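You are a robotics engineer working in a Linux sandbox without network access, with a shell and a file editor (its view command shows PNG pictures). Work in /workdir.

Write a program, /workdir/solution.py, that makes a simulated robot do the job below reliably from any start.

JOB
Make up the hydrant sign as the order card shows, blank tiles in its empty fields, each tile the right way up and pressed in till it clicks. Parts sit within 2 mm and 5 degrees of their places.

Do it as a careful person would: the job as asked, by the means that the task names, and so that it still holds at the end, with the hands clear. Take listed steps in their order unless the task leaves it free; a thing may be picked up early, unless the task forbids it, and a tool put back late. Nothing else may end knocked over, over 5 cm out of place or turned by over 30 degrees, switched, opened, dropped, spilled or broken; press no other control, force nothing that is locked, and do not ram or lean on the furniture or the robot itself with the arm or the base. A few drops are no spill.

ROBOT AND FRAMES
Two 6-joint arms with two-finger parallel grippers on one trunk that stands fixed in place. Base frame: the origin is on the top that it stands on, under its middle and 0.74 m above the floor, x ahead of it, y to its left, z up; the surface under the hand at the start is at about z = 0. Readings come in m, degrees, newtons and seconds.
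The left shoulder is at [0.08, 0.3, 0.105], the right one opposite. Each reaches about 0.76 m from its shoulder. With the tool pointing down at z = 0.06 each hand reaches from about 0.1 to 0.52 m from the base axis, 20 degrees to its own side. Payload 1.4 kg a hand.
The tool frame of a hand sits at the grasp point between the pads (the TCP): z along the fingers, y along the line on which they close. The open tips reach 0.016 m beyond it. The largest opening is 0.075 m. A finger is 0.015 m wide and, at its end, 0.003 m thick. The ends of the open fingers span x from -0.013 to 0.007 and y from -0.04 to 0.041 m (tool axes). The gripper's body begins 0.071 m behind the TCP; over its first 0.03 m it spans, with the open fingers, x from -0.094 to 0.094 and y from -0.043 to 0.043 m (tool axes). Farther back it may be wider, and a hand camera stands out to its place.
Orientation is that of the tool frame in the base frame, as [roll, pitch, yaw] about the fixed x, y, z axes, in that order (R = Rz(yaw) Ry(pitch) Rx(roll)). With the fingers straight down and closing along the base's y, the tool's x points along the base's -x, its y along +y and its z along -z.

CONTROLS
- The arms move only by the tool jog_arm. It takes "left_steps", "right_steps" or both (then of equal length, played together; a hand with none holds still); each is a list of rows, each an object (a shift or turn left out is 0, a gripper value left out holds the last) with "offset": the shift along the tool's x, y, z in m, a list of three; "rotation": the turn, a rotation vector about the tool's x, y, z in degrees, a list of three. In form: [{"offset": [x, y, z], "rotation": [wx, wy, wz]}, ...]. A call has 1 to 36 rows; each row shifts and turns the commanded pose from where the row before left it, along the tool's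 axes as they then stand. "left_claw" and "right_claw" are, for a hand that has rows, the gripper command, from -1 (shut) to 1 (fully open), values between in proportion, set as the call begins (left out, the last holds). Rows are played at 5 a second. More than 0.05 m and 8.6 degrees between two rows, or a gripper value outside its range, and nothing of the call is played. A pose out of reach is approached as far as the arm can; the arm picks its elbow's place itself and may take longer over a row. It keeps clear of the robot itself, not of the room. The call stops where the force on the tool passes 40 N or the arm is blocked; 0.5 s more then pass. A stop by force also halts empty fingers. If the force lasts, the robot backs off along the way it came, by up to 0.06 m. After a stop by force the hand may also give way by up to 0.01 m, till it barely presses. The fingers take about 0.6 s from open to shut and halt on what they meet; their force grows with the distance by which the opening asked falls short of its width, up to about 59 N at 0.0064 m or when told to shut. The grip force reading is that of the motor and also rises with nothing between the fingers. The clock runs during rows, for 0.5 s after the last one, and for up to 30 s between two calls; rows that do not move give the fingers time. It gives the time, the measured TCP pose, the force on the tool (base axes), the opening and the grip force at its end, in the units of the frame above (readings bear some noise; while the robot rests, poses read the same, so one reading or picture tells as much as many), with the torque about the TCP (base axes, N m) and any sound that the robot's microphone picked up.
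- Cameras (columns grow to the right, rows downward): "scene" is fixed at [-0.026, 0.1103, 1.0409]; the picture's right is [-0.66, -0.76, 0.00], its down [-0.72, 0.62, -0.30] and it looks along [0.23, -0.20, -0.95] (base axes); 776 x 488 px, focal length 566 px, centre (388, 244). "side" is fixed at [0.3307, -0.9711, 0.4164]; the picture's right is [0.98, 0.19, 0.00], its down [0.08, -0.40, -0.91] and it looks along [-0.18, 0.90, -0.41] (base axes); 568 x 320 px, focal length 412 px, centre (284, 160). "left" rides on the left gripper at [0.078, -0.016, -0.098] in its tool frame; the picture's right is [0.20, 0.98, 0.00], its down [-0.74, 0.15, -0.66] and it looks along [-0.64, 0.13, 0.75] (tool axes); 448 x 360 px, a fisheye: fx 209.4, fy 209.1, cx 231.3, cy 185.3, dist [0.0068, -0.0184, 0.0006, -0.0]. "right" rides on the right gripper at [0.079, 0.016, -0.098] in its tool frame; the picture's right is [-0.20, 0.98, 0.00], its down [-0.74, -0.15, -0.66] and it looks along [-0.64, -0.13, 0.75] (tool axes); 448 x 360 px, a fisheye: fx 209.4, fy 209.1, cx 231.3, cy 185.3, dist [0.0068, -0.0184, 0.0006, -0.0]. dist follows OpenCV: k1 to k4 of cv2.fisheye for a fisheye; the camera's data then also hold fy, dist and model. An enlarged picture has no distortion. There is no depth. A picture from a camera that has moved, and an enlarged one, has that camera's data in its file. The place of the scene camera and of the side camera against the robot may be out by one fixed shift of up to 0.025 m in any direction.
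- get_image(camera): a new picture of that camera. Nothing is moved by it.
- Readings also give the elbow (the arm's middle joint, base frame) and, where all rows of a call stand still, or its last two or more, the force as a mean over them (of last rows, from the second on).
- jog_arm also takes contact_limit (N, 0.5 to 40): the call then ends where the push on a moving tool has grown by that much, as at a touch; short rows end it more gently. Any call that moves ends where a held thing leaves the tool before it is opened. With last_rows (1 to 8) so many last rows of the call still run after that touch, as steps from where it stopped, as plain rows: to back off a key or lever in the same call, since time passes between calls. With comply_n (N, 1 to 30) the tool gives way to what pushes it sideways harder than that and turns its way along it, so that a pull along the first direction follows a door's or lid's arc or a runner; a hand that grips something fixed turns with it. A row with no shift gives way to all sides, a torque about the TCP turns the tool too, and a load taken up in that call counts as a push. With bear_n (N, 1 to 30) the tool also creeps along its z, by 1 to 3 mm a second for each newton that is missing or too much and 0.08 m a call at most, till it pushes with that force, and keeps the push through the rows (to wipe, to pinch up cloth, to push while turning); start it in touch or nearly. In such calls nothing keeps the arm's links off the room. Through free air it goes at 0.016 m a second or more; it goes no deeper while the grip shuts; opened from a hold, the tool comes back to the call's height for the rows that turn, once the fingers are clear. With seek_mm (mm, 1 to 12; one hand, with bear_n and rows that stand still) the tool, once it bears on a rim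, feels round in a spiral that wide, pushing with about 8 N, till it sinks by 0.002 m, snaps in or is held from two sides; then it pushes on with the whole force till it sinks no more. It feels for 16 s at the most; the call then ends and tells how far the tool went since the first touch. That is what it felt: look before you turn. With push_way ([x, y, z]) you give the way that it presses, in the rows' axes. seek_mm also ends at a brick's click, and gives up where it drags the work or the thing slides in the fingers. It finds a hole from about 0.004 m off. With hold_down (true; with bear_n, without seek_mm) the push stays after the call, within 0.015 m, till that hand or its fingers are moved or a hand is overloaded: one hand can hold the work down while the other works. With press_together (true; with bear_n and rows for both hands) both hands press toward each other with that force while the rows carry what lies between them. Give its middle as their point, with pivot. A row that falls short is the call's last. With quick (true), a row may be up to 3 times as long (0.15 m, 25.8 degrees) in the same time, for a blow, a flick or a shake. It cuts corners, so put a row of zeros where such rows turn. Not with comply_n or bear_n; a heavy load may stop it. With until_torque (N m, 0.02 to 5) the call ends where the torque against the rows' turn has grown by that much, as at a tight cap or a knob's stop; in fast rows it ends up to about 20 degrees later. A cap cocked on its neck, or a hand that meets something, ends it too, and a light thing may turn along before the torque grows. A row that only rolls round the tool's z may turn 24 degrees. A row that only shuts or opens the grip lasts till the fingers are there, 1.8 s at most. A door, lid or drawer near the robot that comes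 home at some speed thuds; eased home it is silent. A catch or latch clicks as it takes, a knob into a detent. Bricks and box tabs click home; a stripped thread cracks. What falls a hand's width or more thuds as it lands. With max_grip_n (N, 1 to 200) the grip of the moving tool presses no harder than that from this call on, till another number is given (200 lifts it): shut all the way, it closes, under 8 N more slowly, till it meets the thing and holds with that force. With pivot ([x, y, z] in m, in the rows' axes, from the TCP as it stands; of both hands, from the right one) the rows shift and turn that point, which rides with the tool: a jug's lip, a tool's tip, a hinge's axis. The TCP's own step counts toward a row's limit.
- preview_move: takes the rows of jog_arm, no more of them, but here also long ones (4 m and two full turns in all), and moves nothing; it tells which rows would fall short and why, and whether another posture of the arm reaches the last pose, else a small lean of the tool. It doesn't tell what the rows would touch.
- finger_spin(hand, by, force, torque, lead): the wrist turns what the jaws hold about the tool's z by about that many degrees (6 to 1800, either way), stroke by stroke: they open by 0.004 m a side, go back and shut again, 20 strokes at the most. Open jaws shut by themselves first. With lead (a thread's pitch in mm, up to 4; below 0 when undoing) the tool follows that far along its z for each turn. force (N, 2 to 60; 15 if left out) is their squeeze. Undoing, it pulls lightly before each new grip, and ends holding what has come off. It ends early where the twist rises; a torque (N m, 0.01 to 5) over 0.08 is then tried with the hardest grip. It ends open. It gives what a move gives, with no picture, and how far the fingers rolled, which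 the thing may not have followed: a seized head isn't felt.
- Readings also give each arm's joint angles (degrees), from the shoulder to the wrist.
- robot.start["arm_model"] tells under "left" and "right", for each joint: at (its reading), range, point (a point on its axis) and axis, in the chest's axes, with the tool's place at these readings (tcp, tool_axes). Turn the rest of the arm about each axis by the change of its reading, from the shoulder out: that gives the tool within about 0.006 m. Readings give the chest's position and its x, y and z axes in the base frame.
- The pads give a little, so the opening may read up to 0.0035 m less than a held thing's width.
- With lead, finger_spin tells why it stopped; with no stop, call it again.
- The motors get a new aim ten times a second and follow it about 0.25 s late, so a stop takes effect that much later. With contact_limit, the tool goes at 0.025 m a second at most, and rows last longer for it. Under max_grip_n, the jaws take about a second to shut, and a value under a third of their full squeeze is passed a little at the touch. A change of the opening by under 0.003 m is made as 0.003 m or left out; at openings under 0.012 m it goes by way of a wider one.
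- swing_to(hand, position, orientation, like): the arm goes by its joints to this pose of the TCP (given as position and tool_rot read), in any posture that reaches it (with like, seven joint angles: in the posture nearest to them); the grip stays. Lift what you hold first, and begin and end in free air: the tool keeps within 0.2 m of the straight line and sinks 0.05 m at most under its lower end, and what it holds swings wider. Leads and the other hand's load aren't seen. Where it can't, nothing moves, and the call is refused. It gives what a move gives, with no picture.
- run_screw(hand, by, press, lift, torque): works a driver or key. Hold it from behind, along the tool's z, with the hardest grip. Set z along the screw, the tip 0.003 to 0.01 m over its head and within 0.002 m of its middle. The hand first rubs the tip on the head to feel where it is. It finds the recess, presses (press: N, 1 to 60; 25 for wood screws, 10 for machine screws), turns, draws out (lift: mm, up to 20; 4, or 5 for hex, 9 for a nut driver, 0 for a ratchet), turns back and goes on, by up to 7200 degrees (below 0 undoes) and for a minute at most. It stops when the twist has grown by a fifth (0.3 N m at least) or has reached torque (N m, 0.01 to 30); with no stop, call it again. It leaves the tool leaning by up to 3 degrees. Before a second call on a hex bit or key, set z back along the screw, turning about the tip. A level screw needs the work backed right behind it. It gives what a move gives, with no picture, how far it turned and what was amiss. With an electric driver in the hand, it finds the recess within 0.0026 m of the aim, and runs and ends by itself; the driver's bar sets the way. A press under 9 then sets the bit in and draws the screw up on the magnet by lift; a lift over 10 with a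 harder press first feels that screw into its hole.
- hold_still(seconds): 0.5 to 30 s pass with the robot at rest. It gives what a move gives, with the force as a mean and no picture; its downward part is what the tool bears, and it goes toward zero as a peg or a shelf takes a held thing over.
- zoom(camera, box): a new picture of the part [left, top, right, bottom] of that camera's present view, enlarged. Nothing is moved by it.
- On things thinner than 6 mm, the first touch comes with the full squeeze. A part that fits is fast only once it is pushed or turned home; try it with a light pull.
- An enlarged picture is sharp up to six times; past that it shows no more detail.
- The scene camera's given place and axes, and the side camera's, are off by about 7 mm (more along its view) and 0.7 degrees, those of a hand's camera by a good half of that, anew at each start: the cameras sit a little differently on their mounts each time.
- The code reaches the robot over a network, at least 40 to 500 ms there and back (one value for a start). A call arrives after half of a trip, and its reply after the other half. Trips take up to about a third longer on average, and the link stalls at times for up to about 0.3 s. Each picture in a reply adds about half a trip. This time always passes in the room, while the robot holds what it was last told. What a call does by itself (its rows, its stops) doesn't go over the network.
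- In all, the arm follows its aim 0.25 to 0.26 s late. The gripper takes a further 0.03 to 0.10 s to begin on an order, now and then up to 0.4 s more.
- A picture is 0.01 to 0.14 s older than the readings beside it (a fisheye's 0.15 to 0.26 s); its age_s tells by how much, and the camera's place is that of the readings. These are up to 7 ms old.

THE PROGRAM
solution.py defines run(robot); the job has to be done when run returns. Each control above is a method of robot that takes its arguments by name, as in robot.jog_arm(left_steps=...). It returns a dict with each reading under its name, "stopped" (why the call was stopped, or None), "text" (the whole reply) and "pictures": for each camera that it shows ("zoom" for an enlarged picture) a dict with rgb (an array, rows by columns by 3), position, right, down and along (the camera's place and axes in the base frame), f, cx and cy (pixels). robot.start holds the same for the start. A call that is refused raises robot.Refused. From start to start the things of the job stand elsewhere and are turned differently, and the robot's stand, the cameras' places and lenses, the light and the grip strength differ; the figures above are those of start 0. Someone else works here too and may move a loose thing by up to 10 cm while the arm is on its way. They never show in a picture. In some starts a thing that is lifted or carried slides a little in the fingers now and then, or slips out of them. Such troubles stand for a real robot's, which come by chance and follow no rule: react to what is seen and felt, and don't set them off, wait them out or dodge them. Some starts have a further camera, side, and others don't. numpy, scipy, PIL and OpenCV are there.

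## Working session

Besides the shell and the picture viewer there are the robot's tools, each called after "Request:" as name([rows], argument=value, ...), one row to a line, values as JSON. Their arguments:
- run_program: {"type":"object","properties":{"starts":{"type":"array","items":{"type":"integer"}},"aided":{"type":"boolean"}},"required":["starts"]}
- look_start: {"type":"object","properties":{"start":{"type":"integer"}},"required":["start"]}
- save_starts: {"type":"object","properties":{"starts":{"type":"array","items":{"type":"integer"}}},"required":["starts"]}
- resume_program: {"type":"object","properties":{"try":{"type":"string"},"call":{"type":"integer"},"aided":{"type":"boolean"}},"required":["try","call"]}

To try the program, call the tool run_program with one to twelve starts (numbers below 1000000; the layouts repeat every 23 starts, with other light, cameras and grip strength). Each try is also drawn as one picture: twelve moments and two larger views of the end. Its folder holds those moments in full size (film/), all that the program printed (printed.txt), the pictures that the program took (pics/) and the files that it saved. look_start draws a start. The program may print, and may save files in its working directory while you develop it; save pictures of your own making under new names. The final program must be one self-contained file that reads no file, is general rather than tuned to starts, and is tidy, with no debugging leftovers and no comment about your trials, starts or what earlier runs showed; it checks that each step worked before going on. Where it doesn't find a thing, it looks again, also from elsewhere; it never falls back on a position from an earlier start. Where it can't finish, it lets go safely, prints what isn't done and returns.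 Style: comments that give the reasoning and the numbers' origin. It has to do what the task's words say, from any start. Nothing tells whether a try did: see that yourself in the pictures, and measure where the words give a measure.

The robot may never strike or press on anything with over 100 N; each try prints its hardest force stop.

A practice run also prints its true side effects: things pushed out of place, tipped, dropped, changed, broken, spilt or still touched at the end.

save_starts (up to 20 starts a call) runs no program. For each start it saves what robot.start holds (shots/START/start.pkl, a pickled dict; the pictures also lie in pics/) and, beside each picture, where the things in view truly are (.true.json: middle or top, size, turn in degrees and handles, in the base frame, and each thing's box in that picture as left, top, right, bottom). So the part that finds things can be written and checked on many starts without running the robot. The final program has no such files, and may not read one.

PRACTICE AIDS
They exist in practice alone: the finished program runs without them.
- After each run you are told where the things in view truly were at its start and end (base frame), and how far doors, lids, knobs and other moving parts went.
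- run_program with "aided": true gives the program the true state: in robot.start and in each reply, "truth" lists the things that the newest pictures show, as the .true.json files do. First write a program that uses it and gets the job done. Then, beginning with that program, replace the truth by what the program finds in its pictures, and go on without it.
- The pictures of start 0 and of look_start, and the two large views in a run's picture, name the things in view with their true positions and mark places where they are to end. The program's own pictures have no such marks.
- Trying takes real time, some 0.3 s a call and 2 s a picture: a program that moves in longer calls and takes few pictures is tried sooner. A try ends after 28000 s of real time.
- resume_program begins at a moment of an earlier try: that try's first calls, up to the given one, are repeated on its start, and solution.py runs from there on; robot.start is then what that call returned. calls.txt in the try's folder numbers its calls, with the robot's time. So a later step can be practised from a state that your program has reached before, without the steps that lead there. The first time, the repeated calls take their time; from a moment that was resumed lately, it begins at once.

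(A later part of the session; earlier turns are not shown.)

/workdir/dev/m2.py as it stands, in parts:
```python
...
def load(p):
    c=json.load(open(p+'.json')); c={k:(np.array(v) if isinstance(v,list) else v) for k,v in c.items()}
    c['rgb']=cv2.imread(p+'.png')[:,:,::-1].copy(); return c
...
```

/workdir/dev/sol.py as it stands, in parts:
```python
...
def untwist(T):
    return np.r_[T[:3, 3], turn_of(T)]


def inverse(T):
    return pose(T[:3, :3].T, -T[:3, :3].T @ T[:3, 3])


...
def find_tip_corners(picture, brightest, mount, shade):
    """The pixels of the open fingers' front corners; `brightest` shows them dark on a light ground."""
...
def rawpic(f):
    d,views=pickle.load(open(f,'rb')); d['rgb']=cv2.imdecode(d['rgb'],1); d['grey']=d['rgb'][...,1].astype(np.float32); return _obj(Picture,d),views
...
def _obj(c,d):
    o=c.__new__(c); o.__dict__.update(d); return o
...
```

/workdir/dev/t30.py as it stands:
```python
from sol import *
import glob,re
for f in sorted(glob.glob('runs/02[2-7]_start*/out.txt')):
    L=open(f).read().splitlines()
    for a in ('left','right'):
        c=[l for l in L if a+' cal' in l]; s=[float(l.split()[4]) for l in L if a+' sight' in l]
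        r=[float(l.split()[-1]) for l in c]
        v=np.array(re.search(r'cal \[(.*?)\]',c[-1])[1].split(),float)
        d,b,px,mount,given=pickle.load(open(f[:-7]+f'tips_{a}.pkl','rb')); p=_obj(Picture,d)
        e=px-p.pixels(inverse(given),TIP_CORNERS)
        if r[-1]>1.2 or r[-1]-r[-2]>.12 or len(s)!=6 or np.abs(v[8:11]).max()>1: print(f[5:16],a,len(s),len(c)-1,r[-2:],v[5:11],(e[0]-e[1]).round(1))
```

```bash
cd /workdir && sed -i 's/^from sol import \*/from sol import *\nfrom sol import _obj/' dev/t30.py && python3 dev/t30.py
```

```text
022_start25 left 6 6 [0.69, 0.85] [-0.17  0.96  4.2   0.15  0.76 -0.18] [-5.9 -2.5]
022_start26 left 6 6 [0.7, 6.73] [-6.58  0.55 26.   -0.41  5.65 -7.4 ] [-37.  -45.8]
022_start26 right 7 7 [0.73, 0.77] [ 0.26 -0.57 -0.48 -0.04  0.42 -0.07] [ 0.6 -0.6]
022_start28 left 6 6 [0.63, 0.76] [-1.65  3.61  1.79 -0.22 -0.26  0.34] [-2.7  0.1]
022_start28 right 9 9 [0.99, 1.11] [-1.35 -0.12 -1.86  0.02 -0.   -0.31] [ 2.  -1.4]
022_start30 left 6 6 [0.9, 1.06] [-1.31 -7.05  3.22  0.02 -0.08 -0.2 ] [-4.5 -0.1]
022_start30 right 6 6 [1.16, 2.73] [-1.41  0.41  5.88 -0.16  3.07 -3.61] [-11.7 -13. ]
022_start31 left 6 6 [0.91, 1.07] [ 4.93 -0.54  1.98 -0.1  -0.2  -0.07] [-3.9 -0.7]
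022_start32 left 6 6 [1.24, 1.87] [ 0.56  0.33 12.15  0.04  1.35 -1.99] [-18.1 -12.4]
022_start33 left 6 6 [1.06, 1.2] [ 0.    1.56 -0.59  0.03 -0.23  0.17] [0.6 0.6]
023_start0/ left 4 4 [1.02, 1.03] [ 0.93 -6.46  5.64 -0.2   0.34 -0.03] [-8.8 -0.5]
023_start6/ right 8 8 [0.86, 0.84] [ 0.48 -1.08  0.17  0.17  0.07 -0.24] [-0.2 -1. ]
024_start0/ left 4 4 [1.06, 1.61] [-1.78 -5.19  6.05 -0.21  1.64 -1.77] [-7.6 -7.9]
024_start14 left 7 7 [0.92, 0.92] [ 1.74 -3.41  6.39  0.27 -0.04 -0.09] [-9.9 -1.4]
024_start16 left 6 6 [0.93, 1.2] [ 4.32  1.8  10.48 -0.25 -0.38  0.02] [-17.4  -3.4]
024_start16 right 6 6 [0.78, 0.93] [ 1.45 -3.09  5.92 -0.04 -0.11  0.17] [-8.6  1.8]
024_start6/ right 7 7 [0.8, 0.78] [ 0.1  -0.95 -0.26  0.16  0.19 -0.36] [ 0.3 -1.6]
025_start14 left 9 9 [0.92, 0.93] [ 1.78 -3.38  6.33  0.29 -0.07 -0.07] [-9.8 -1.3]
025_start16 left 9 9 [0.95, 1.11] [ 4.41  2.    9.45 -0.17 -0.52  0.1 ] [-15.7  -2.7]
025_start16 right 6 6 [0.77, 0.92] [ 1.5  -3.02  6.03 -0.   -0.11  0.13] [-8.8  1.7]
025_start9/ left 9 9 [1.23, 1.27] [ 1.48  2.92 -2.79  0.08  0.08 -0.18] [ 3.6 -0.4]
026_start16 left 6 6 [0.96, 1.12] [ 4.05  1.99  9.83 -0.22 -0.34 -0.07] [-16.2  -3.6]
026_start16 right 6 6 [0.81, 0.95] [ 1.39 -3.03  5.86 -0.02 -0.08  0.14] [-8.5  1.7]
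026_start20 left 7 7 [0.86, 1.04] [ 0.36  3.85  6.44 -0.14 -0.42 -0.1 ] [-9.9 -2.9]
026_start9/ left 6 6 [1.25, 1.29] [ 1.33  2.84 -2.75  0.04  0.15 -0.17] [ 3.6 -0.4]
027_start3/ right 7 7 [0.71, 0.81] [-0.56  0.   -0.24  0.2   0.1   0.05] [0.3 0.1]
027_start4/ right 6 6 [1.09, 1.66] [ 1.56  2.91  4.17 -0.08 -0.89  1.37] [-5.2  7.3]
027_start5/ left 8 8 [0.65, 1.04] [-0.58 -1.37  6.26 -0.08 -0.03  0.05] [-9.6 -1.4]
027_start7/ right 6 6 [1.13, 4.01] [-0.09  2.89  9.54 -0.45  3.11 -4.06] [-18.  -13.6]
```

```bash
cd /workdir && cat > dev/t31.py <<'E'
from sol import *
from sol import _obj
import glob,re
res=[]
for f in sorted(glob.glob('runs/02[2-7]_start*/out.txt')):
    L=open(f).read().splitlines()
    for a in ('left','right'):
        ns=[int(l[1:].split()[0]) for l in L if a+' sight' in l]
        d,b,px,mount,given=pickle.load(open(f[:-7]+f'tips_{a}.pkl','rb')); p=_obj(Picture,d)
        bad=abs(untwist(inverse(given)@mount)[5])>1
        reds=[rawpic(f[:-7]+f'r{n:04d}_cal.pkl')[0].rgb[...,0].astype(np.float32) for n in ns]
        line=''
        for k in range(3,len(reds)+1):
            r=np.sort(reds[:k],axis=0)
            c=[find_tip_corners(p,r[-1],given,s) for s in (.35,.5,.65)]; c2=find_tip_corners(p,r[-2],given,.5)
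            res.append((bad,k,np.abs(c[1]-px).max(),np.ptp(c,axis=0).max(),np.abs(c2-c[1]).max()))
            line+=' | %d e%.1f s%.1f t%.1f'%res[-1][1:]
        if bad: print(f[5:16],a,line)
R=np.array(res)
for k in (4,5,6,7,8):
    s=R[(R[:,1]==k)&(R[:,0]==0)]
    for lim in (1,1.5,2):
        ok=(s[:,4]<lim)&(s[:,3]<2); print(k,len(s),lim,'pass',ok.sum(),'worst',s[ok,2].max().round(1) if ok.any() else '-',end='; ')
    print()
E
python3 dev/t31.py
```

```text
022_start26 left  | 3 e40.1 s0.6 t38.8 | 4 e40.1 s0.7 t38.8 | 5 e43.7 s0.7 t8.1 | 6 e43.6 s0.6 t13.7
022_start30 right  | 3 e2.0 s2.9 t21.1 | 4 e2.0 s2.9 t21.1 | 5 e0.5 s2.0 t34.8 | 6 e0.7 s2.0 t34.8
022_start32 left  | 3 e18.8 s9.3 t32.9 | 4 e18.7 s9.3 t25.1 | 5 e0.4 s1.5 t12.3 | 6 e0.1 s2.1 t11.2
024_start0/ left  | 3 e11.6 s19.1 t37.5 | 4 e0.2 s7.3 t18.4
027_start4/ right  | 3 e29.4 s29.7 t6.4 | 4 e3.1 s4.1 t29.7 | 5 e1.8 s3.6 t29.7 | 6 e0.3 s1.9 t27.5
027_start7/ right  | 3 e10.9 s1.5 t8.3 | 4 e10.9 s1.5 t8.2 | 5 e10.9 s1.5 t25.0 | 6 e0.1 s1.3 t25.0
4 54 1 pass 5 worst 0.2; 4 54 1.5 pass 5 worst 0.2; 4 54 2 pass 5 worst 0.2; 
5 53 1 pass 9 worst 0.5; 5 53 1.5 pass 10 worst 0.5; 5 53 2 pass 10 worst 0.5; 
6 53 1 pass 18 worst 0.1; 6 53 1.5 pass 19 worst 0.1; 6 53 2 pass 19 worst 0.1; 
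7 11 1 pass 0 worst -; 7 11 1.5 pass 0 worst -; 7 11 2 pass 0 worst -; 
8 6 1 pass 1 worst 0.0; 8 6 1.5 pass 1 worst 0.0; 8 6 2 pass 1 worst 0.0; 
```

```bash
cd /workdir && ls && wc -l src/*.py && cat src/00_head.py src/10_geom.py
```

```text
dev
pics
runs
shots
solution.py
src
src_019
src_021
src_024
start0
view
   43 src/00_head.py
   71 src/10_geom.py
  391 src/20_vision.py
  270 src/30_arm.py
  413 src/40_job.py
  197 src/50_handle.py
  283 src/60_plan.py
 1668 total
"""Make up a hydrant sign from loose tiles as its order card shows."""
from contextlib import contextmanager, suppress
from itertools import cycle, islice, product

import cv2
import numpy as np
from scipy.ndimage import binary_fill_holes, gaussian_filter1d
from scipy.optimize import least_squares, linear_sum_assignment, linprog
from scipy.spatial.transform import Rotation

# ---------------------------------------------------------------------------
# The parts. Sizes are measured in enlarged pictures of them.
# ---------------------------------------------------------------------------
SIGN = (250.0, 200.0)
WHITE = (214.0, 164.0)
SIGN_HEIGHT = 16.3
THICK = 9.0
ROUNDING = 0.6
PLAY = 0.5
PROUD = 5.0
WIDE, NARROW, NUMBER = (25.0, 38.0), (12.0, 38.0), (50.0, 24.0)
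FIELDS = [(x, 56.0, WIDE) for x in (-86.4, -49.4, -22.0, 5.4)] + [(72.0, 60.0, NUMBER)] + [
    (x + dx, y, size) for x, y in ((-53.8, -3.0), (53.8, -3.0), (0.0, -55.0))
    for dx, size in ((-34.6, WIDE), (-7.2, WIDE), (13.7, NARROW), (34.6, WIDE))]
TABLE = -SIGN_HEIGHT
CARD_SCALE = 1.224
CARD_BOARD = (-210.0, 210.0, -131.0, 171.0)
HOLDER = (292.0, 208.0)
STAND = [(HOLDER, -10.3), ((282.0, 62.0), 0.0), (SIGN, 0.0)]
RECESS = 2.9

# ---------------------------------------------------------------------------
# The hand
# ---------------------------------------------------------------------------
FOOT_PLATE = (72.0, 200.0), 20.0
TIPS = 16.0
OPENING = 75.0
TIP_CORNERS = np.array([(7.0, side * 38.7, TIPS - 1.8) for side in (-1, 1)])
STIFFNESS = np.array([80.0, 80.0, 80.0, 10.0, 10.0, 10.0])
STICTION = np.array([0.5, 0.9, 0.8, 0.6, 0.3, 0.5])
TRAVEL = 28.0
CRAMPED = 150.0
GRIP = 4.7


# ---------------------------------------------------------------------------
# Poses are 4 x 4 matrices, lengths in mm.
# ---------------------------------------------------------------------------
def pose(turn=np.eye(3), place=(0, 0, 0)):
    T = np.eye(4)
    T[:3, :3], T[:3, 3] = turn, place
    return T


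def shift(x=0.0, y=0.0, z=0.0):
    return pose(place=(x, y, z))


def turn_by(vector):
    """The rotation matrix of a rotation vector in degrees."""
    return cv2.Rodrigues(np.radians(np.asarray(vector, float)))[0]


def turn_of(T):
    """The rotation vector of a pose in degrees."""
    return Rotation.from_matrix(T[:3, :3]).as_rotvec(degrees=True)


def level(x, y, z, yaw=0.0):
    return pose(turn_by((0, 0, yaw)), (x, y, z))


def yaw_of(T):
    return np.degrees(np.arctan2(T[1, 0], T[0, 0]))


def tilt_of(T):
    return np.degrees(np.arccos(np.clip(T[2, 2], -1, 1)))


def twist(six):
    return pose(turn_by(six[3:]), six[:3])


def untwist(T):
    return np.r_[T[:3, 3], turn_of(T)]


def inverse(T):
    return pose(T[:3, :3].T, -T[:3, :3].T @ T[:3, 3])


def carry(T, points):
    return np.asarray(points, float) @ T[:3, :3].T + T[:3, 3]


def norm(vector):
    return float(np.linalg.norm(vector))


def box_corners(size, top=0.0, bottom=-THICK):
    """The corners of a tile; its frame lies in the middle of its printed face."""
    return np.array([(x * size[0] / 2, y * size[1] / 2, z) for z in (top, bottom)
                     for x, y in ((-1, 1), (1, 1), (1, -1), (-1, -1))])


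def rectangle_distance(points, size):
    """How far points lie outside a rectangle round the origin; negative inside."""
    beyond = np.abs(points[..., :2]) - np.array(size) / 2
    return np.linalg.norm(np.maximum(beyond, 0), axis=-1) + np.minimum(beyond.max(-1), 0)


HALF_TURN = level(0, 0, 0, 180)
POINT_DOWN = np.diag([1.0, -1.0, -1.0, 1.0])
```

```bash
cd /workdir && cat src/40_job.py
```

```text
# ---------------------------------------------------------------------------
# The job
# ---------------------------------------------------------------------------
FOLDED = np.array([0.0, 0.0, 100.0, 80.0, 90.0, 0.0])  # hand down, 0.25 m from the shoulder and 0.15 m up
ASIDE = np.r_[-70.0, FOLDED[1:]]  # the same, swung outward: clear of the scene camera's sight of the sign
PARKED = np.array([-120.0, 10.0, 95.0, 75.0, 90.0, 0.0])  # outward and back, clear of the scene camera's sight


def pointing_down(x, y, tips, yaw):
    """The tool with its fingertips at a height and its camera toward a yaw."""
    return level(x, y, tips + TIPS, yaw) @ POINT_DOWN


FINGER_GAP = 5.5
BACK = 3.5
ELBOW_ROOM = 210.0
SAME_INK = 0.13
ASTRAY = 30.0
POISED = 18.0


class Grip:
    """A way to hold a tile, with the camera toward a yaw in the tile's frame.

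    Close to the robot's body the hand has to come askew, and leaning away from its camera's side.
    """

    def __init__(self, size, yaw, skew=0, lean=0):
        self.yaw, self.plain = yaw, yaw % 180 == skew == 0 and abs(lean) < 15
        self.width = size[0] if yaw % 180 else size[1]
        # The fingers are 15 mm wide; askew, they meet the tile with their edges.
        self.widest = (self.width + 15 * abs(np.sin(np.radians(skew)))) / np.cos(np.radians(skew))
        self.opening = self.widest + 2 * (FINGER_GAP if self.plain else FINGER_GAP + 2)
        hand = shift(z=abs(lean) / 20) @ pose(turn_by((0, -lean, 0))) @ pointing_down(0, 0, 0, 0)
        # Only a tile that goes into its recess needs the fingertips at an exact height over its foot.
        height, self.leeway = (GRIP, 1.2) if self.plain else (2.8, 2.0)
        self.tool = level(0, 0, height - THICK, yaw + skew) @ hand
        self.squaring = level(0, 0, 0, -skew)  # undoes the turn that the shutting fingers give the tile


def grips_for(size):
    """All grips, the plainest first. Askew, the fingers would miss the ends of a long tile."""
    return [Grip(size, yaw, skew, lean) for skew in (0, 15, -15, 28, -28, 38, -38, 47, -47) for lean in (0, 15, -22, 25)
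            for yaw in (0, 180, 90, 270) if abs(skew) <= 25 * (size[1] / size[0]) ** (1 if yaw % 180 else -1)]


def seat(field):
    """The pose of a field's tile when it is home."""
    return shift(*FIELDS[field][:2], PROUD)


def touching(field, other):
    """Whether only a rib lies between two fields."""
    return 0 <= other < len(FIELDS) and 0 <= field < len(FIELDS) and norm(np.subtract(FIELDS[field][:2], FIELDS[other][:2])) < 30


def tipped(field, way, back, depth, share=1.0):
    """A tile with its corner toward `way` lowest, `back` short of the recess's corner and `depth` in it."""
    x, y, size = FIELDS[field]
    corner = np.r_[way * size / 2, -THICK]
    slopes = np.degrees(2.2 / np.array(size)) * way * share
    tilt = turn_by((-slopes[1], slopes[0], 0))
    return pose(tilt, np.r_[(x, y) + corner[:2] - way * back, -depth] - tilt @ corner)


def pointing_at(place, target):
    """The tool at a place with its fingers toward a target and its camera above them."""
    way = np.subtract(target, place)
    return (level(*place, np.degrees(np.arctan2(way[1], way[0])) + 180) @ POINT_DOWN
            @ pose(turn_by((0, -np.degrees(np.arccos(-way[2] / norm(way))), 0))))


class Job:
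    def __init__(self, robot):
        self.robot = robot
        self.arms = [Arm(robot, name) for name in ("left", "right")]
        self.working = None  # the arm that is out of its parking place
        self.scene = self.scene_view = self.base = self.card = self.order = None
        self.before = None  # the scene camera's picture of the holder when all was last in order there
        self.loose = []  # the tiles on the table
        self.filled = set()  # the fields that hold their tile
        self.carried = None  # the tile in the working hand, its pose in the tool's frame, and the grip's yaw
        self.last = None  # the tile that was last taken up and has not been set
        self.reached = {}  # for each field, the ways in which the arms get to it
        self.failed = []  # the grips that did not work out

    # -- keeping clear --
    def blocks(self):
        """The holder, the sign and the tiles in it, each as the pose of its top and its size."""
        return [(shift(z=top), size) for size, top in STAND] + [(seat(field), FIELDS[field][2]) for field in self.filled]

    def heights(self, points):
        """How high the table, the holder or the sign is under some points."""
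        heights = np.full(len(points), TABLE)
        hollows = [(shift(x, y, -RECESS), np.add(size, PLAY)) for field, (x, y, size) in enumerate(FIELDS) if field not in self.filled]
        for top, size in self.blocks() + hollows:
            heights[rectangle_distance(points - top[:3, 3], size) < 0] = top[2, 3]
        return heights

    def clearance(self, arm, angles, opening, tiles=()):
        """The least distance in mm of the hand from the card, the sign, the mast and the given tiles."""
        tool = arm.tool(angles)
        body = [(x, y, z) for x in (-94, 0) for y in (-52, 0, 52) for z in (-75, -115)]
        camera = [(x, y, z) for x in (70, 98) for y in (-30, 30) for z in (-85, -120)]
        points = carry(tool, np.r_[finger_points(opening, -1), finger_points(opening, 1), body, camera])
        wrist = carry(inverse(arm.sign), arm.chain(angles + arm.offsets)[2][3:])
        radii = np.r_[np.zeros(len(points)), 50, 50, 40]
        points = np.r_[points, wrist]
        plates = [(self.base @ shift(*other.points[0, :2], FOOT_PLATE[1]), FOOT_PLATE[0]) for other in self.arms]
        gaps = []
        for top, size in self.blocks() + plates + [(tile.place, tile.size) for tile in tiles]:
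            local = carry(inverse(top), points)
            gaps.append(np.maximum(rectangle_distance(local, size), local[:, 2]))
        posts = [(self.base[:2, 3], 35)] + [(other.foot()[:2], 70) for other in self.arms if other is not arm]
        gaps += [np.linalg.norm(points[:, :2] - middle, axis=1) - radius for middle, radius in posts]
        if self.card is not None:  # the card with its stand fills all that lies behind its board
            left, right, bottom, top = CARD_BOARD
            x, y, z = carry(inverse(self.card), points).T
            gaps.append(np.max([z, left - x, x - right, y - top], axis=0) - 6)
        return float((np.min(gaps, axis=0) - radii).min())

    def sweep(self, arm, start, end):
        """From one posture to another by the joints, but with the fingertips' height changing evenly."""
        heights = [arm.tool(angles)[2, 3] for angles in (start, end)]
        count = int(np.max(np.abs(end - start) / (5, 5, 6, 6, 6, 7))) + 1
        path = []
        for share in np.arange(1, count + 1) / count:
            angles = start + share * (end - start)
            tool = arm.tool(angles)
            levelled = arm.solve(shift(z=np.interp(share, (0, 1), heights) - tool[2, 3]) @ tool, margin=0)
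            path.append(angles if levelled is None else levelled)
        return path

    def route(self, arm, goal, opening):
        """A way to a posture over all that lies on the table, round the card, the mast and the arm's own foot."""
        def stop(angles):
            tool = arm.lifted(arm.tool(angles))
            return arm.reach(arm.outward(tool, max(-drawn_in, room - arm.radius(tool))))

        tool = arm.tool(arm.aim)
        lift = arm.straight(tool, arm.lifted(tool), 10) if tool[2, 3] < TRAVEL + TIPS - 5 else [arm.aim]
        width = max(arm.opening(), opening or 0)
        ample = min(12, self.clearance(arm, lift[-1], width) - 3, self.clearance(arm, goal, width) - 3)
        best, way = ample - 9, None  # if no way is ample, the widest does that leaves a quarter of that room
        for room, swivel, drawn_in in product((ELBOW_ROOM, CRAMPED), (0, -15, 15, -35), (0, 40, 80, 130, 200)):
            with suppress(Trouble):
                first, last, detour = stop(lift[-1]), stop(goal), np.r_[swivel, np.zeros(5)]
                stops = [lift[-1], first, first + detour, last + detour, last, goal]
                path = [angles for start, end in zip(stops, stops[1:]) if norm(end - start) > 0.5
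                        for angles in self.sweep(arm, start, end)]
                least = min((self.clearance(arm, angles, width) for angles in path), default=ample)
                if least > best:
                    best, way = least, lift + path
            if best >= ample:
                break
        if way is None:
            raise Trouble(f"no clear way for the {arm.name} arm")
        return way

    def travel(self, arm, goal, opening=None):
        self.call_up(arm)
        if not arm.play(self.route(arm, goal, opening), opening):
            if arm.radius(arm.tool()) < CRAMPED:  # get out of the corner, or the next way ends there too
                arm.play([arm.reach(arm.outward(arm.tool(), 15))] * 2)
            raise Trouble(f"the {arm.name} arm was stopped on its way")
        arm.swing(goal)

    def call_up(self, arm):
        """Only one arm is over the table at a time, so the two never meet."""
        if self.working is not arm:
            self.park()
            arm.swing(ASIDE)
            self.working = arm

    def park(self):
        arm = self.working
        if arm is not None:
            self.travel(arm, ASIDE)
            arm.swing(PARKED)
            self.working = None

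    # -- the sign, the card and the tiles from afar --
    def scene_zoom(self, box):
        return Picture(self.robot.zoom(camera="scene", box=box)["pictures"]["zoom"])

    def find_sign(self):
        """Find the sign with the scene camera or else with a hand's. From here on its middle is the origin of all places."""
        def lying(picture):
            return [picture.camera @ view for view in framed_fields(picture) if tilt_of(picture.camera @ view) < 15]

        self.scene = Picture(self.robot.get_image(camera="scene")["pictures"]["scene"])
        signs = lying(self.scene)
        for arm, swivel in product(self.arms, (25, 55)):
            if not signs:
                for angles in (ASIDE, FOLDED, np.r_[swivel, 0, 100, 50, 90, 0]):  # the fingers 30 degrees forward
                    arm.swing(angles)
                signs = [level(*sign[:2, 3], SIGN_HEIGHT, yaw_of(sign)) for sign in lying(arm.look(arm.TABLE_BOX)[0])]
                for angles in (FOLDED, ASIDE, PARKED):
                    arm.swing(angles)
        if not signs:
            raise Trouble("the sign is not to be seen")
        guess = inverse(self.scene.camera) @ signs[0]
        picture = self.scene_zoom(self.scene.box_round(guess, box_corners(np.add(SIGN, 40))))
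        self.scene_view, agreement = search_sign(picture, [guess @ level(0, 0, 0, yaw) for yaw in (0, -4, 4)])
        if agreement < 0.6:
            raise Trouble("the sign does not have the expected fields")
        sign = self.scene.camera @ self.scene_view
        dbg('sign', agreement, untwist(sign), untwist(signs[0]))  #DBG
        for arm in self.arms:
            # The camera's place is out by some centimetres, but the sign's height is known.
            arm.sign = level(*sign[:2, 3], SIGN_HEIGHT, yaw_of(sign))
        self.find_base()

    def find_base(self):
        """The robot's base frame, from where the two arms find their feet."""
        found, given = np.array([arm.foot() for arm in self.arms]), np.array([arm.points[0] for arm in self.arms])
        yaws = [np.degrees(np.arctan2(*(feet[0] - feet[1])[1::-1])) for feet in (found, given)]
        self.base = level(*found.mean(0), yaws[0] - yaws[1]) @ shift(*-given.mean(0))

    def glance(self):
        """A picture of the holder with nothing in the way."""
        self.park()
        picture = self.scene_zoom(self.scene.box_round(self.scene_view, box_corners(np.add(HOLDER, 90))))
        overlay('glance', picture)  #DBG
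        return picture

    def read_card(self, picture, world, enlarge):
        """Take the order from a picture that shows the card's whole frame. Returns whether it does."""
        for view in framed_fields(picture):
            if tilt_of(inverse(world) @ view) < 25:
                continue
            close = enlarge(view)
            view, agreement = fit_edges(close, view, lambda eye: PRINT_EDGES, (5, 3, 2), np.full(6, 100.0))
            dbg('card', agreement); overlay('card', close, (view, PRINT_EDGES))  #DBG
            if agreement > 0.9:
                self.order = [read_ink(close, view @ shift(x, y), size) for x, y, size in FIELDS]
                # The card's drawing is larger than the sign, so it is farther off than it seems.
                self.card = inverse(world) @ pose(view[:3, :3], CARD_SCALE * view[:3, 3])
                dbg('card at', untwist(self.card))  #DBG
                return True
        return False

    def find_card(self):
        """Read the card with the scene camera or, where that does not see all of it, with a hand's."""
        frame = box_corners(SIGN)[:4]
        self.park()
        if self.read_card(self.scene, self.scene_view, lambda view: self.scene_zoom(self.scene.box_round(view, frame))):
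            return
        for aside in (0, -100, 100):
            for arm in sorted(self.arms, key=lambda arm: abs(arm.foot()[0])):
                # From above the sign's near edge, with the fingers pointing at where a card behind it stands.
                angles = arm.solve(pointing_at((np.clip(arm.foot()[0], -80, 80), -70, 230), (aside, 240, 150)))
                if angles is None:
                    continue
                self.travel(arm, FOLDED)
                arm.swing(angles)
                arm.wait(1)
                picture, _, world = arm.look([90, 10, 370, 190])
                overlay('cardwide', picture)  #DBG
                found = self.read_card(picture, world, lambda view: arm.look(arm.lens.box_round(view, frame))[0])
                arm.swing(FOLDED)
                if found:
                    return
        raise Trouble("the order card is not to be seen whole")

    def survey(self):
        """Find the loose tiles with the scene camera, in overlapping enlarged pictures."""
        self.park()
        tiles = []
        size = np.array([self.scene.width, self.scene.height])
        for corner in [(x, y) for x in (0, 0.3, 0.6) for y in (0, 0.3, 0.6)]:
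            box = np.r_[size * corner, size * np.add(corner, 0.4)].astype(int)
            ground = self.scene.on_plane(self.scene_view @ shift(z=TABLE), box[[0, 1, 2, 1, 2, 3, 0, 3]].reshape(4, 2))
            reach = carry(self.base, [(0, -750, 0), (620, 750, 0)])  # what either hand can get to
            low = np.maximum(ground[:, :2].min(0), reach[:, :2].min(0))
            high = np.minimum(ground[:, :2].max(0), reach[:, :2].max(0))
            if (high - low).min() < 60:
                continue
            picture = self.scene_zoom(box.tolist())
            found = find_tiles(picture, self.scene_view, (low + high) / 2, 2 * ((high - low) // 2),
                               picture.cover(self.standing(self.scene_view) + self.links(self.scene_view)))
            overlay('survey', picture, *[(self.scene_view @ t.place, tile_edges(t.size)) for t in found])  #DBG
            tiles += found
        # Of a tile that still lies where it did, what a close look told is kept.
        self.loose = [old for old in self.loose if old.visited and any(
            old.distance(tile) < 12 and abs(np.sin(np.radians(yaw_of(old.place) - yaw_of(tile.place)))) < 0.25 for tile in tiles)]
        self.note(tiles, 12)

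    def note(self, tiles, apart):
        """Add those tiles to the loose ones that lie so far apart from them. Returns the new ones."""
        known = len(self.loose)
        for tile in sorted(tiles, key=lambda tile: -tile.agreement):
            if all(tile.distance(other) > apart for other in self.loose):
                self.loose.append(tile)
        return self.loose[known:]

    def inspect(self, tiles):
        """While any tile is missing, read the print of these from close by."""
        for tile in tiles:
            if self.missing() and not tile.visited:
                for grip, arm in product(grips_for(tile.size), self.by_turn()):
                    if self.can_grip(arm, tile, tile.place, grip, -4) and self.rehearse(arm, tile.place, grip):
                        dbg('INSPECT', arm.name, tile.size, untwist(tile.place))  #DBG
                        with suppress(Trouble):
                            self.behold(arm, tile, grip)
                        break

    def search(self):
        """Look for missing tiles with the hands' cameras: among those with an unclear print, then all over the table."""
        self.inspect([tile for tile in self.loose if not self.fields_for(tile)])
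        # Five ways out from each arm's foot, and the hand 0.18 and 0.33 m out: the pictures overlap.
        for arm, swivel, bend in product(self.by_turn(), (-75, -40, -5, 30, 65), ((22, 74, 82), (-15, 110, 85))):
            angles = np.r_[swivel, bend, FOLDED[4:]]
            if self.missing() and self.clearance(arm, angles, OPENING) > 20:
                self.travel(arm, angles, OPENING)
                arm.wait(1)
                picture, _, world = arm.look(arm.TABLE_BOX)
                middle = picture.on_plane(world @ shift(z=TABLE), [(picture.width / 2, picture.height / 2)])[0]
                found = find_tiles(picture, world, middle, (440, 440), picture.cover(arm.fingers() + self.standing(world), 4))
                overlay('search', picture, *[(world @ t.place, tile_edges(t.size)) for t in found])  #DBG
                self.inspect(self.note(found, ASTRAY))
        self.inspect(self.loose)

    def standing(self, world):
        """The sign and the card as bodies in a picture: their white is no tile."""
        bodies = [(world, box_corners(SIGN, PROUD, 0))]
        if self.card is not None:
            left, right, bottom, top = CARD_BOARD
            bodies.append((world @ self.card, np.array([(x, y, 0) for x in (left, right) for y in (bottom, top)])))
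        return bodies

    def links(self, world):
        """The upper arms and forearms as bodies in a picture: they are white as well."""
        cube = np.array(list(product((-36, 36), repeat=3)))
        joints = [(world @ inverse(arm.sign), arm.chain(arm.aim + arm.offsets)[2]) for arm in self.arms]
        return [(view, np.r_[points[k] + cube, points[k + 1] + cube]) for view, points in joints for k in (1, 2)]

    def fields_for(self, tile):
        """The fields that a tile belongs in, each with the turn that sets it the right way up."""
        if tile.doubts >= 2:
            return []
        distances = {(field, turn): ink_distance(self.order[field], ink)
                     for field in range(len(FIELDS)) if FIELDS[field][2] == tile.size
                     for turn, ink in ((0, tile.ink), (180, tile.ink[::-1, ::-1].copy()))}
        limit = min(min(distances.values()) + 0.05, SAME_INK)
        fits = [fit for fit, distance in distances.items() if distance < limit]
        # H and 0 read the same upside down, but like all characters they are printed 0.2 mm above the middle.
        return [(field, turn) for field, turn in fits
                if (field, 180 - turn) not in fits or tile.rise * (90 - turn) >= 0]

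    # -- getting to know an arm --
    def viewpoints(self, arm):
        """Tool poses over the sign and, for an arm that does not reach it, some that look at it from afar."""
        side = np.sign(arm.foot()[0])
        outward = 90 - 90 * side  # a camera at this yaw is on the arm's own side
        for x, y, tips, turn in ((30, -10, 55, 45), (30, -10, 45, 90), (60, 40, 30, 0), (-10, 40, 30, 0), (-60, -50, 30, 0),
                                 (60, -50, 30, 0), (20, -20, 35, -35), (30, 0, 30, 130), (80, 0, 30, 45), (50, -30, 30, 20)):
            yield pointing_down(side * x, y, tips, outward - side * turn)
        for out, height, spin in ((420, 110, 0), (470, 70, 30), (470, 70, -30), (350, 120, 0), (500, 60, 0), (420, 80, 40),
                                  (420, 80, -40)):
            place = np.r_[arm.foot()[:2] * (1 - out / norm(arm.foot()[:2])), height]
            # The camera sees between the fingertips at 32 degrees to the fingers.
            yield pointing_at(place, (0, 0, 0)) @ level(0, 0, 0, spin) @ pose(turn_by((0, 32, 0)))

    def acquaint(self, arm):
        """Look at the empty sign from several postures: that tells where hand and camera truly are."""
        brightest = None
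        for tool in self.viewpoints(arm):
            angles = arm.solve(tool)
            if angles is None or self.clearance(arm, angles, OPENING) < 12:
                continue
            self.travel(arm, angles, OPENING)
            arm.wait(1)
            picture, angles, view = arm.look(arm.WIDE_BOX)
            if arm.sightings:
                view, agreement = fit_edges(picture, view, sign_edges(), (12, 6, 3, 2), np.full(6, 100.0),
                                            picture.cover(arm.fingers(), 10))
            if not arm.sightings or agreement < 0.7:  # most of the error is in the wrist's pitch
                view, agreement = search_sign(picture, [
                    inverse(arm.tool(angles + (0, 0, 0, pitch, 0, 0)) @ arm.mount) @ level(0, 0, z, yaw)
                    for pitch in (-6, -3, 0, 3, 6) for z in (-8, 0, 8) for yaw in (-3, 0, 3)])
            dbg(arm.name, 'sight', agreement, angles); overlay('cal', picture, (view, sign_edges()))  #DBG
            if agreement > 0.7:
                arm.sightings.append((angles, view))
                arm.calibrate()
            red = picture.rgb[..., 0].astype(np.float32)  # in red, all of the sign is lighter than the fingers
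            brightest = red if brightest is None else np.maximum(brightest, red)
            corners = [find_tip_corners(picture, brightest, arm.mount, shade) for shade in (0.35, 0.5, 0.65)]
            dbg('tips', np.ptp(corners, axis=0).ravel())  #DBG
            if len(arm.sightings) >= 6 and np.ptp(corners, axis=0).max() < 2:
                break  # nothing dark behind the fingertips blurs their outline any more
        if len(arm.sightings) >= 3:
            arm.tips = picture, corners[1]
            arm.calibrate()
            keep('tips_' + arm.name, (picture.__dict__, brightest, arm.tips[1], arm.mount, arm.given_mount))  #DBG

    def prepare(self):
        for arm in self.arms:
            arm.swing(FOLDED)
            arm.swing(ASIDE)
            arm.swing(PARKED)
        self.find_sign()
        self.find_card()
        for arm in self.arms:
            self.acquaint(arm)
        self.find_base()
        self.find_card()  # a hand that is not yet known misplaces it by some centimetres
        self.survey()
        self.before = self.glance()
        dbg('loose', len(self.loose), self.missing())  #DBG
        self.search()
```

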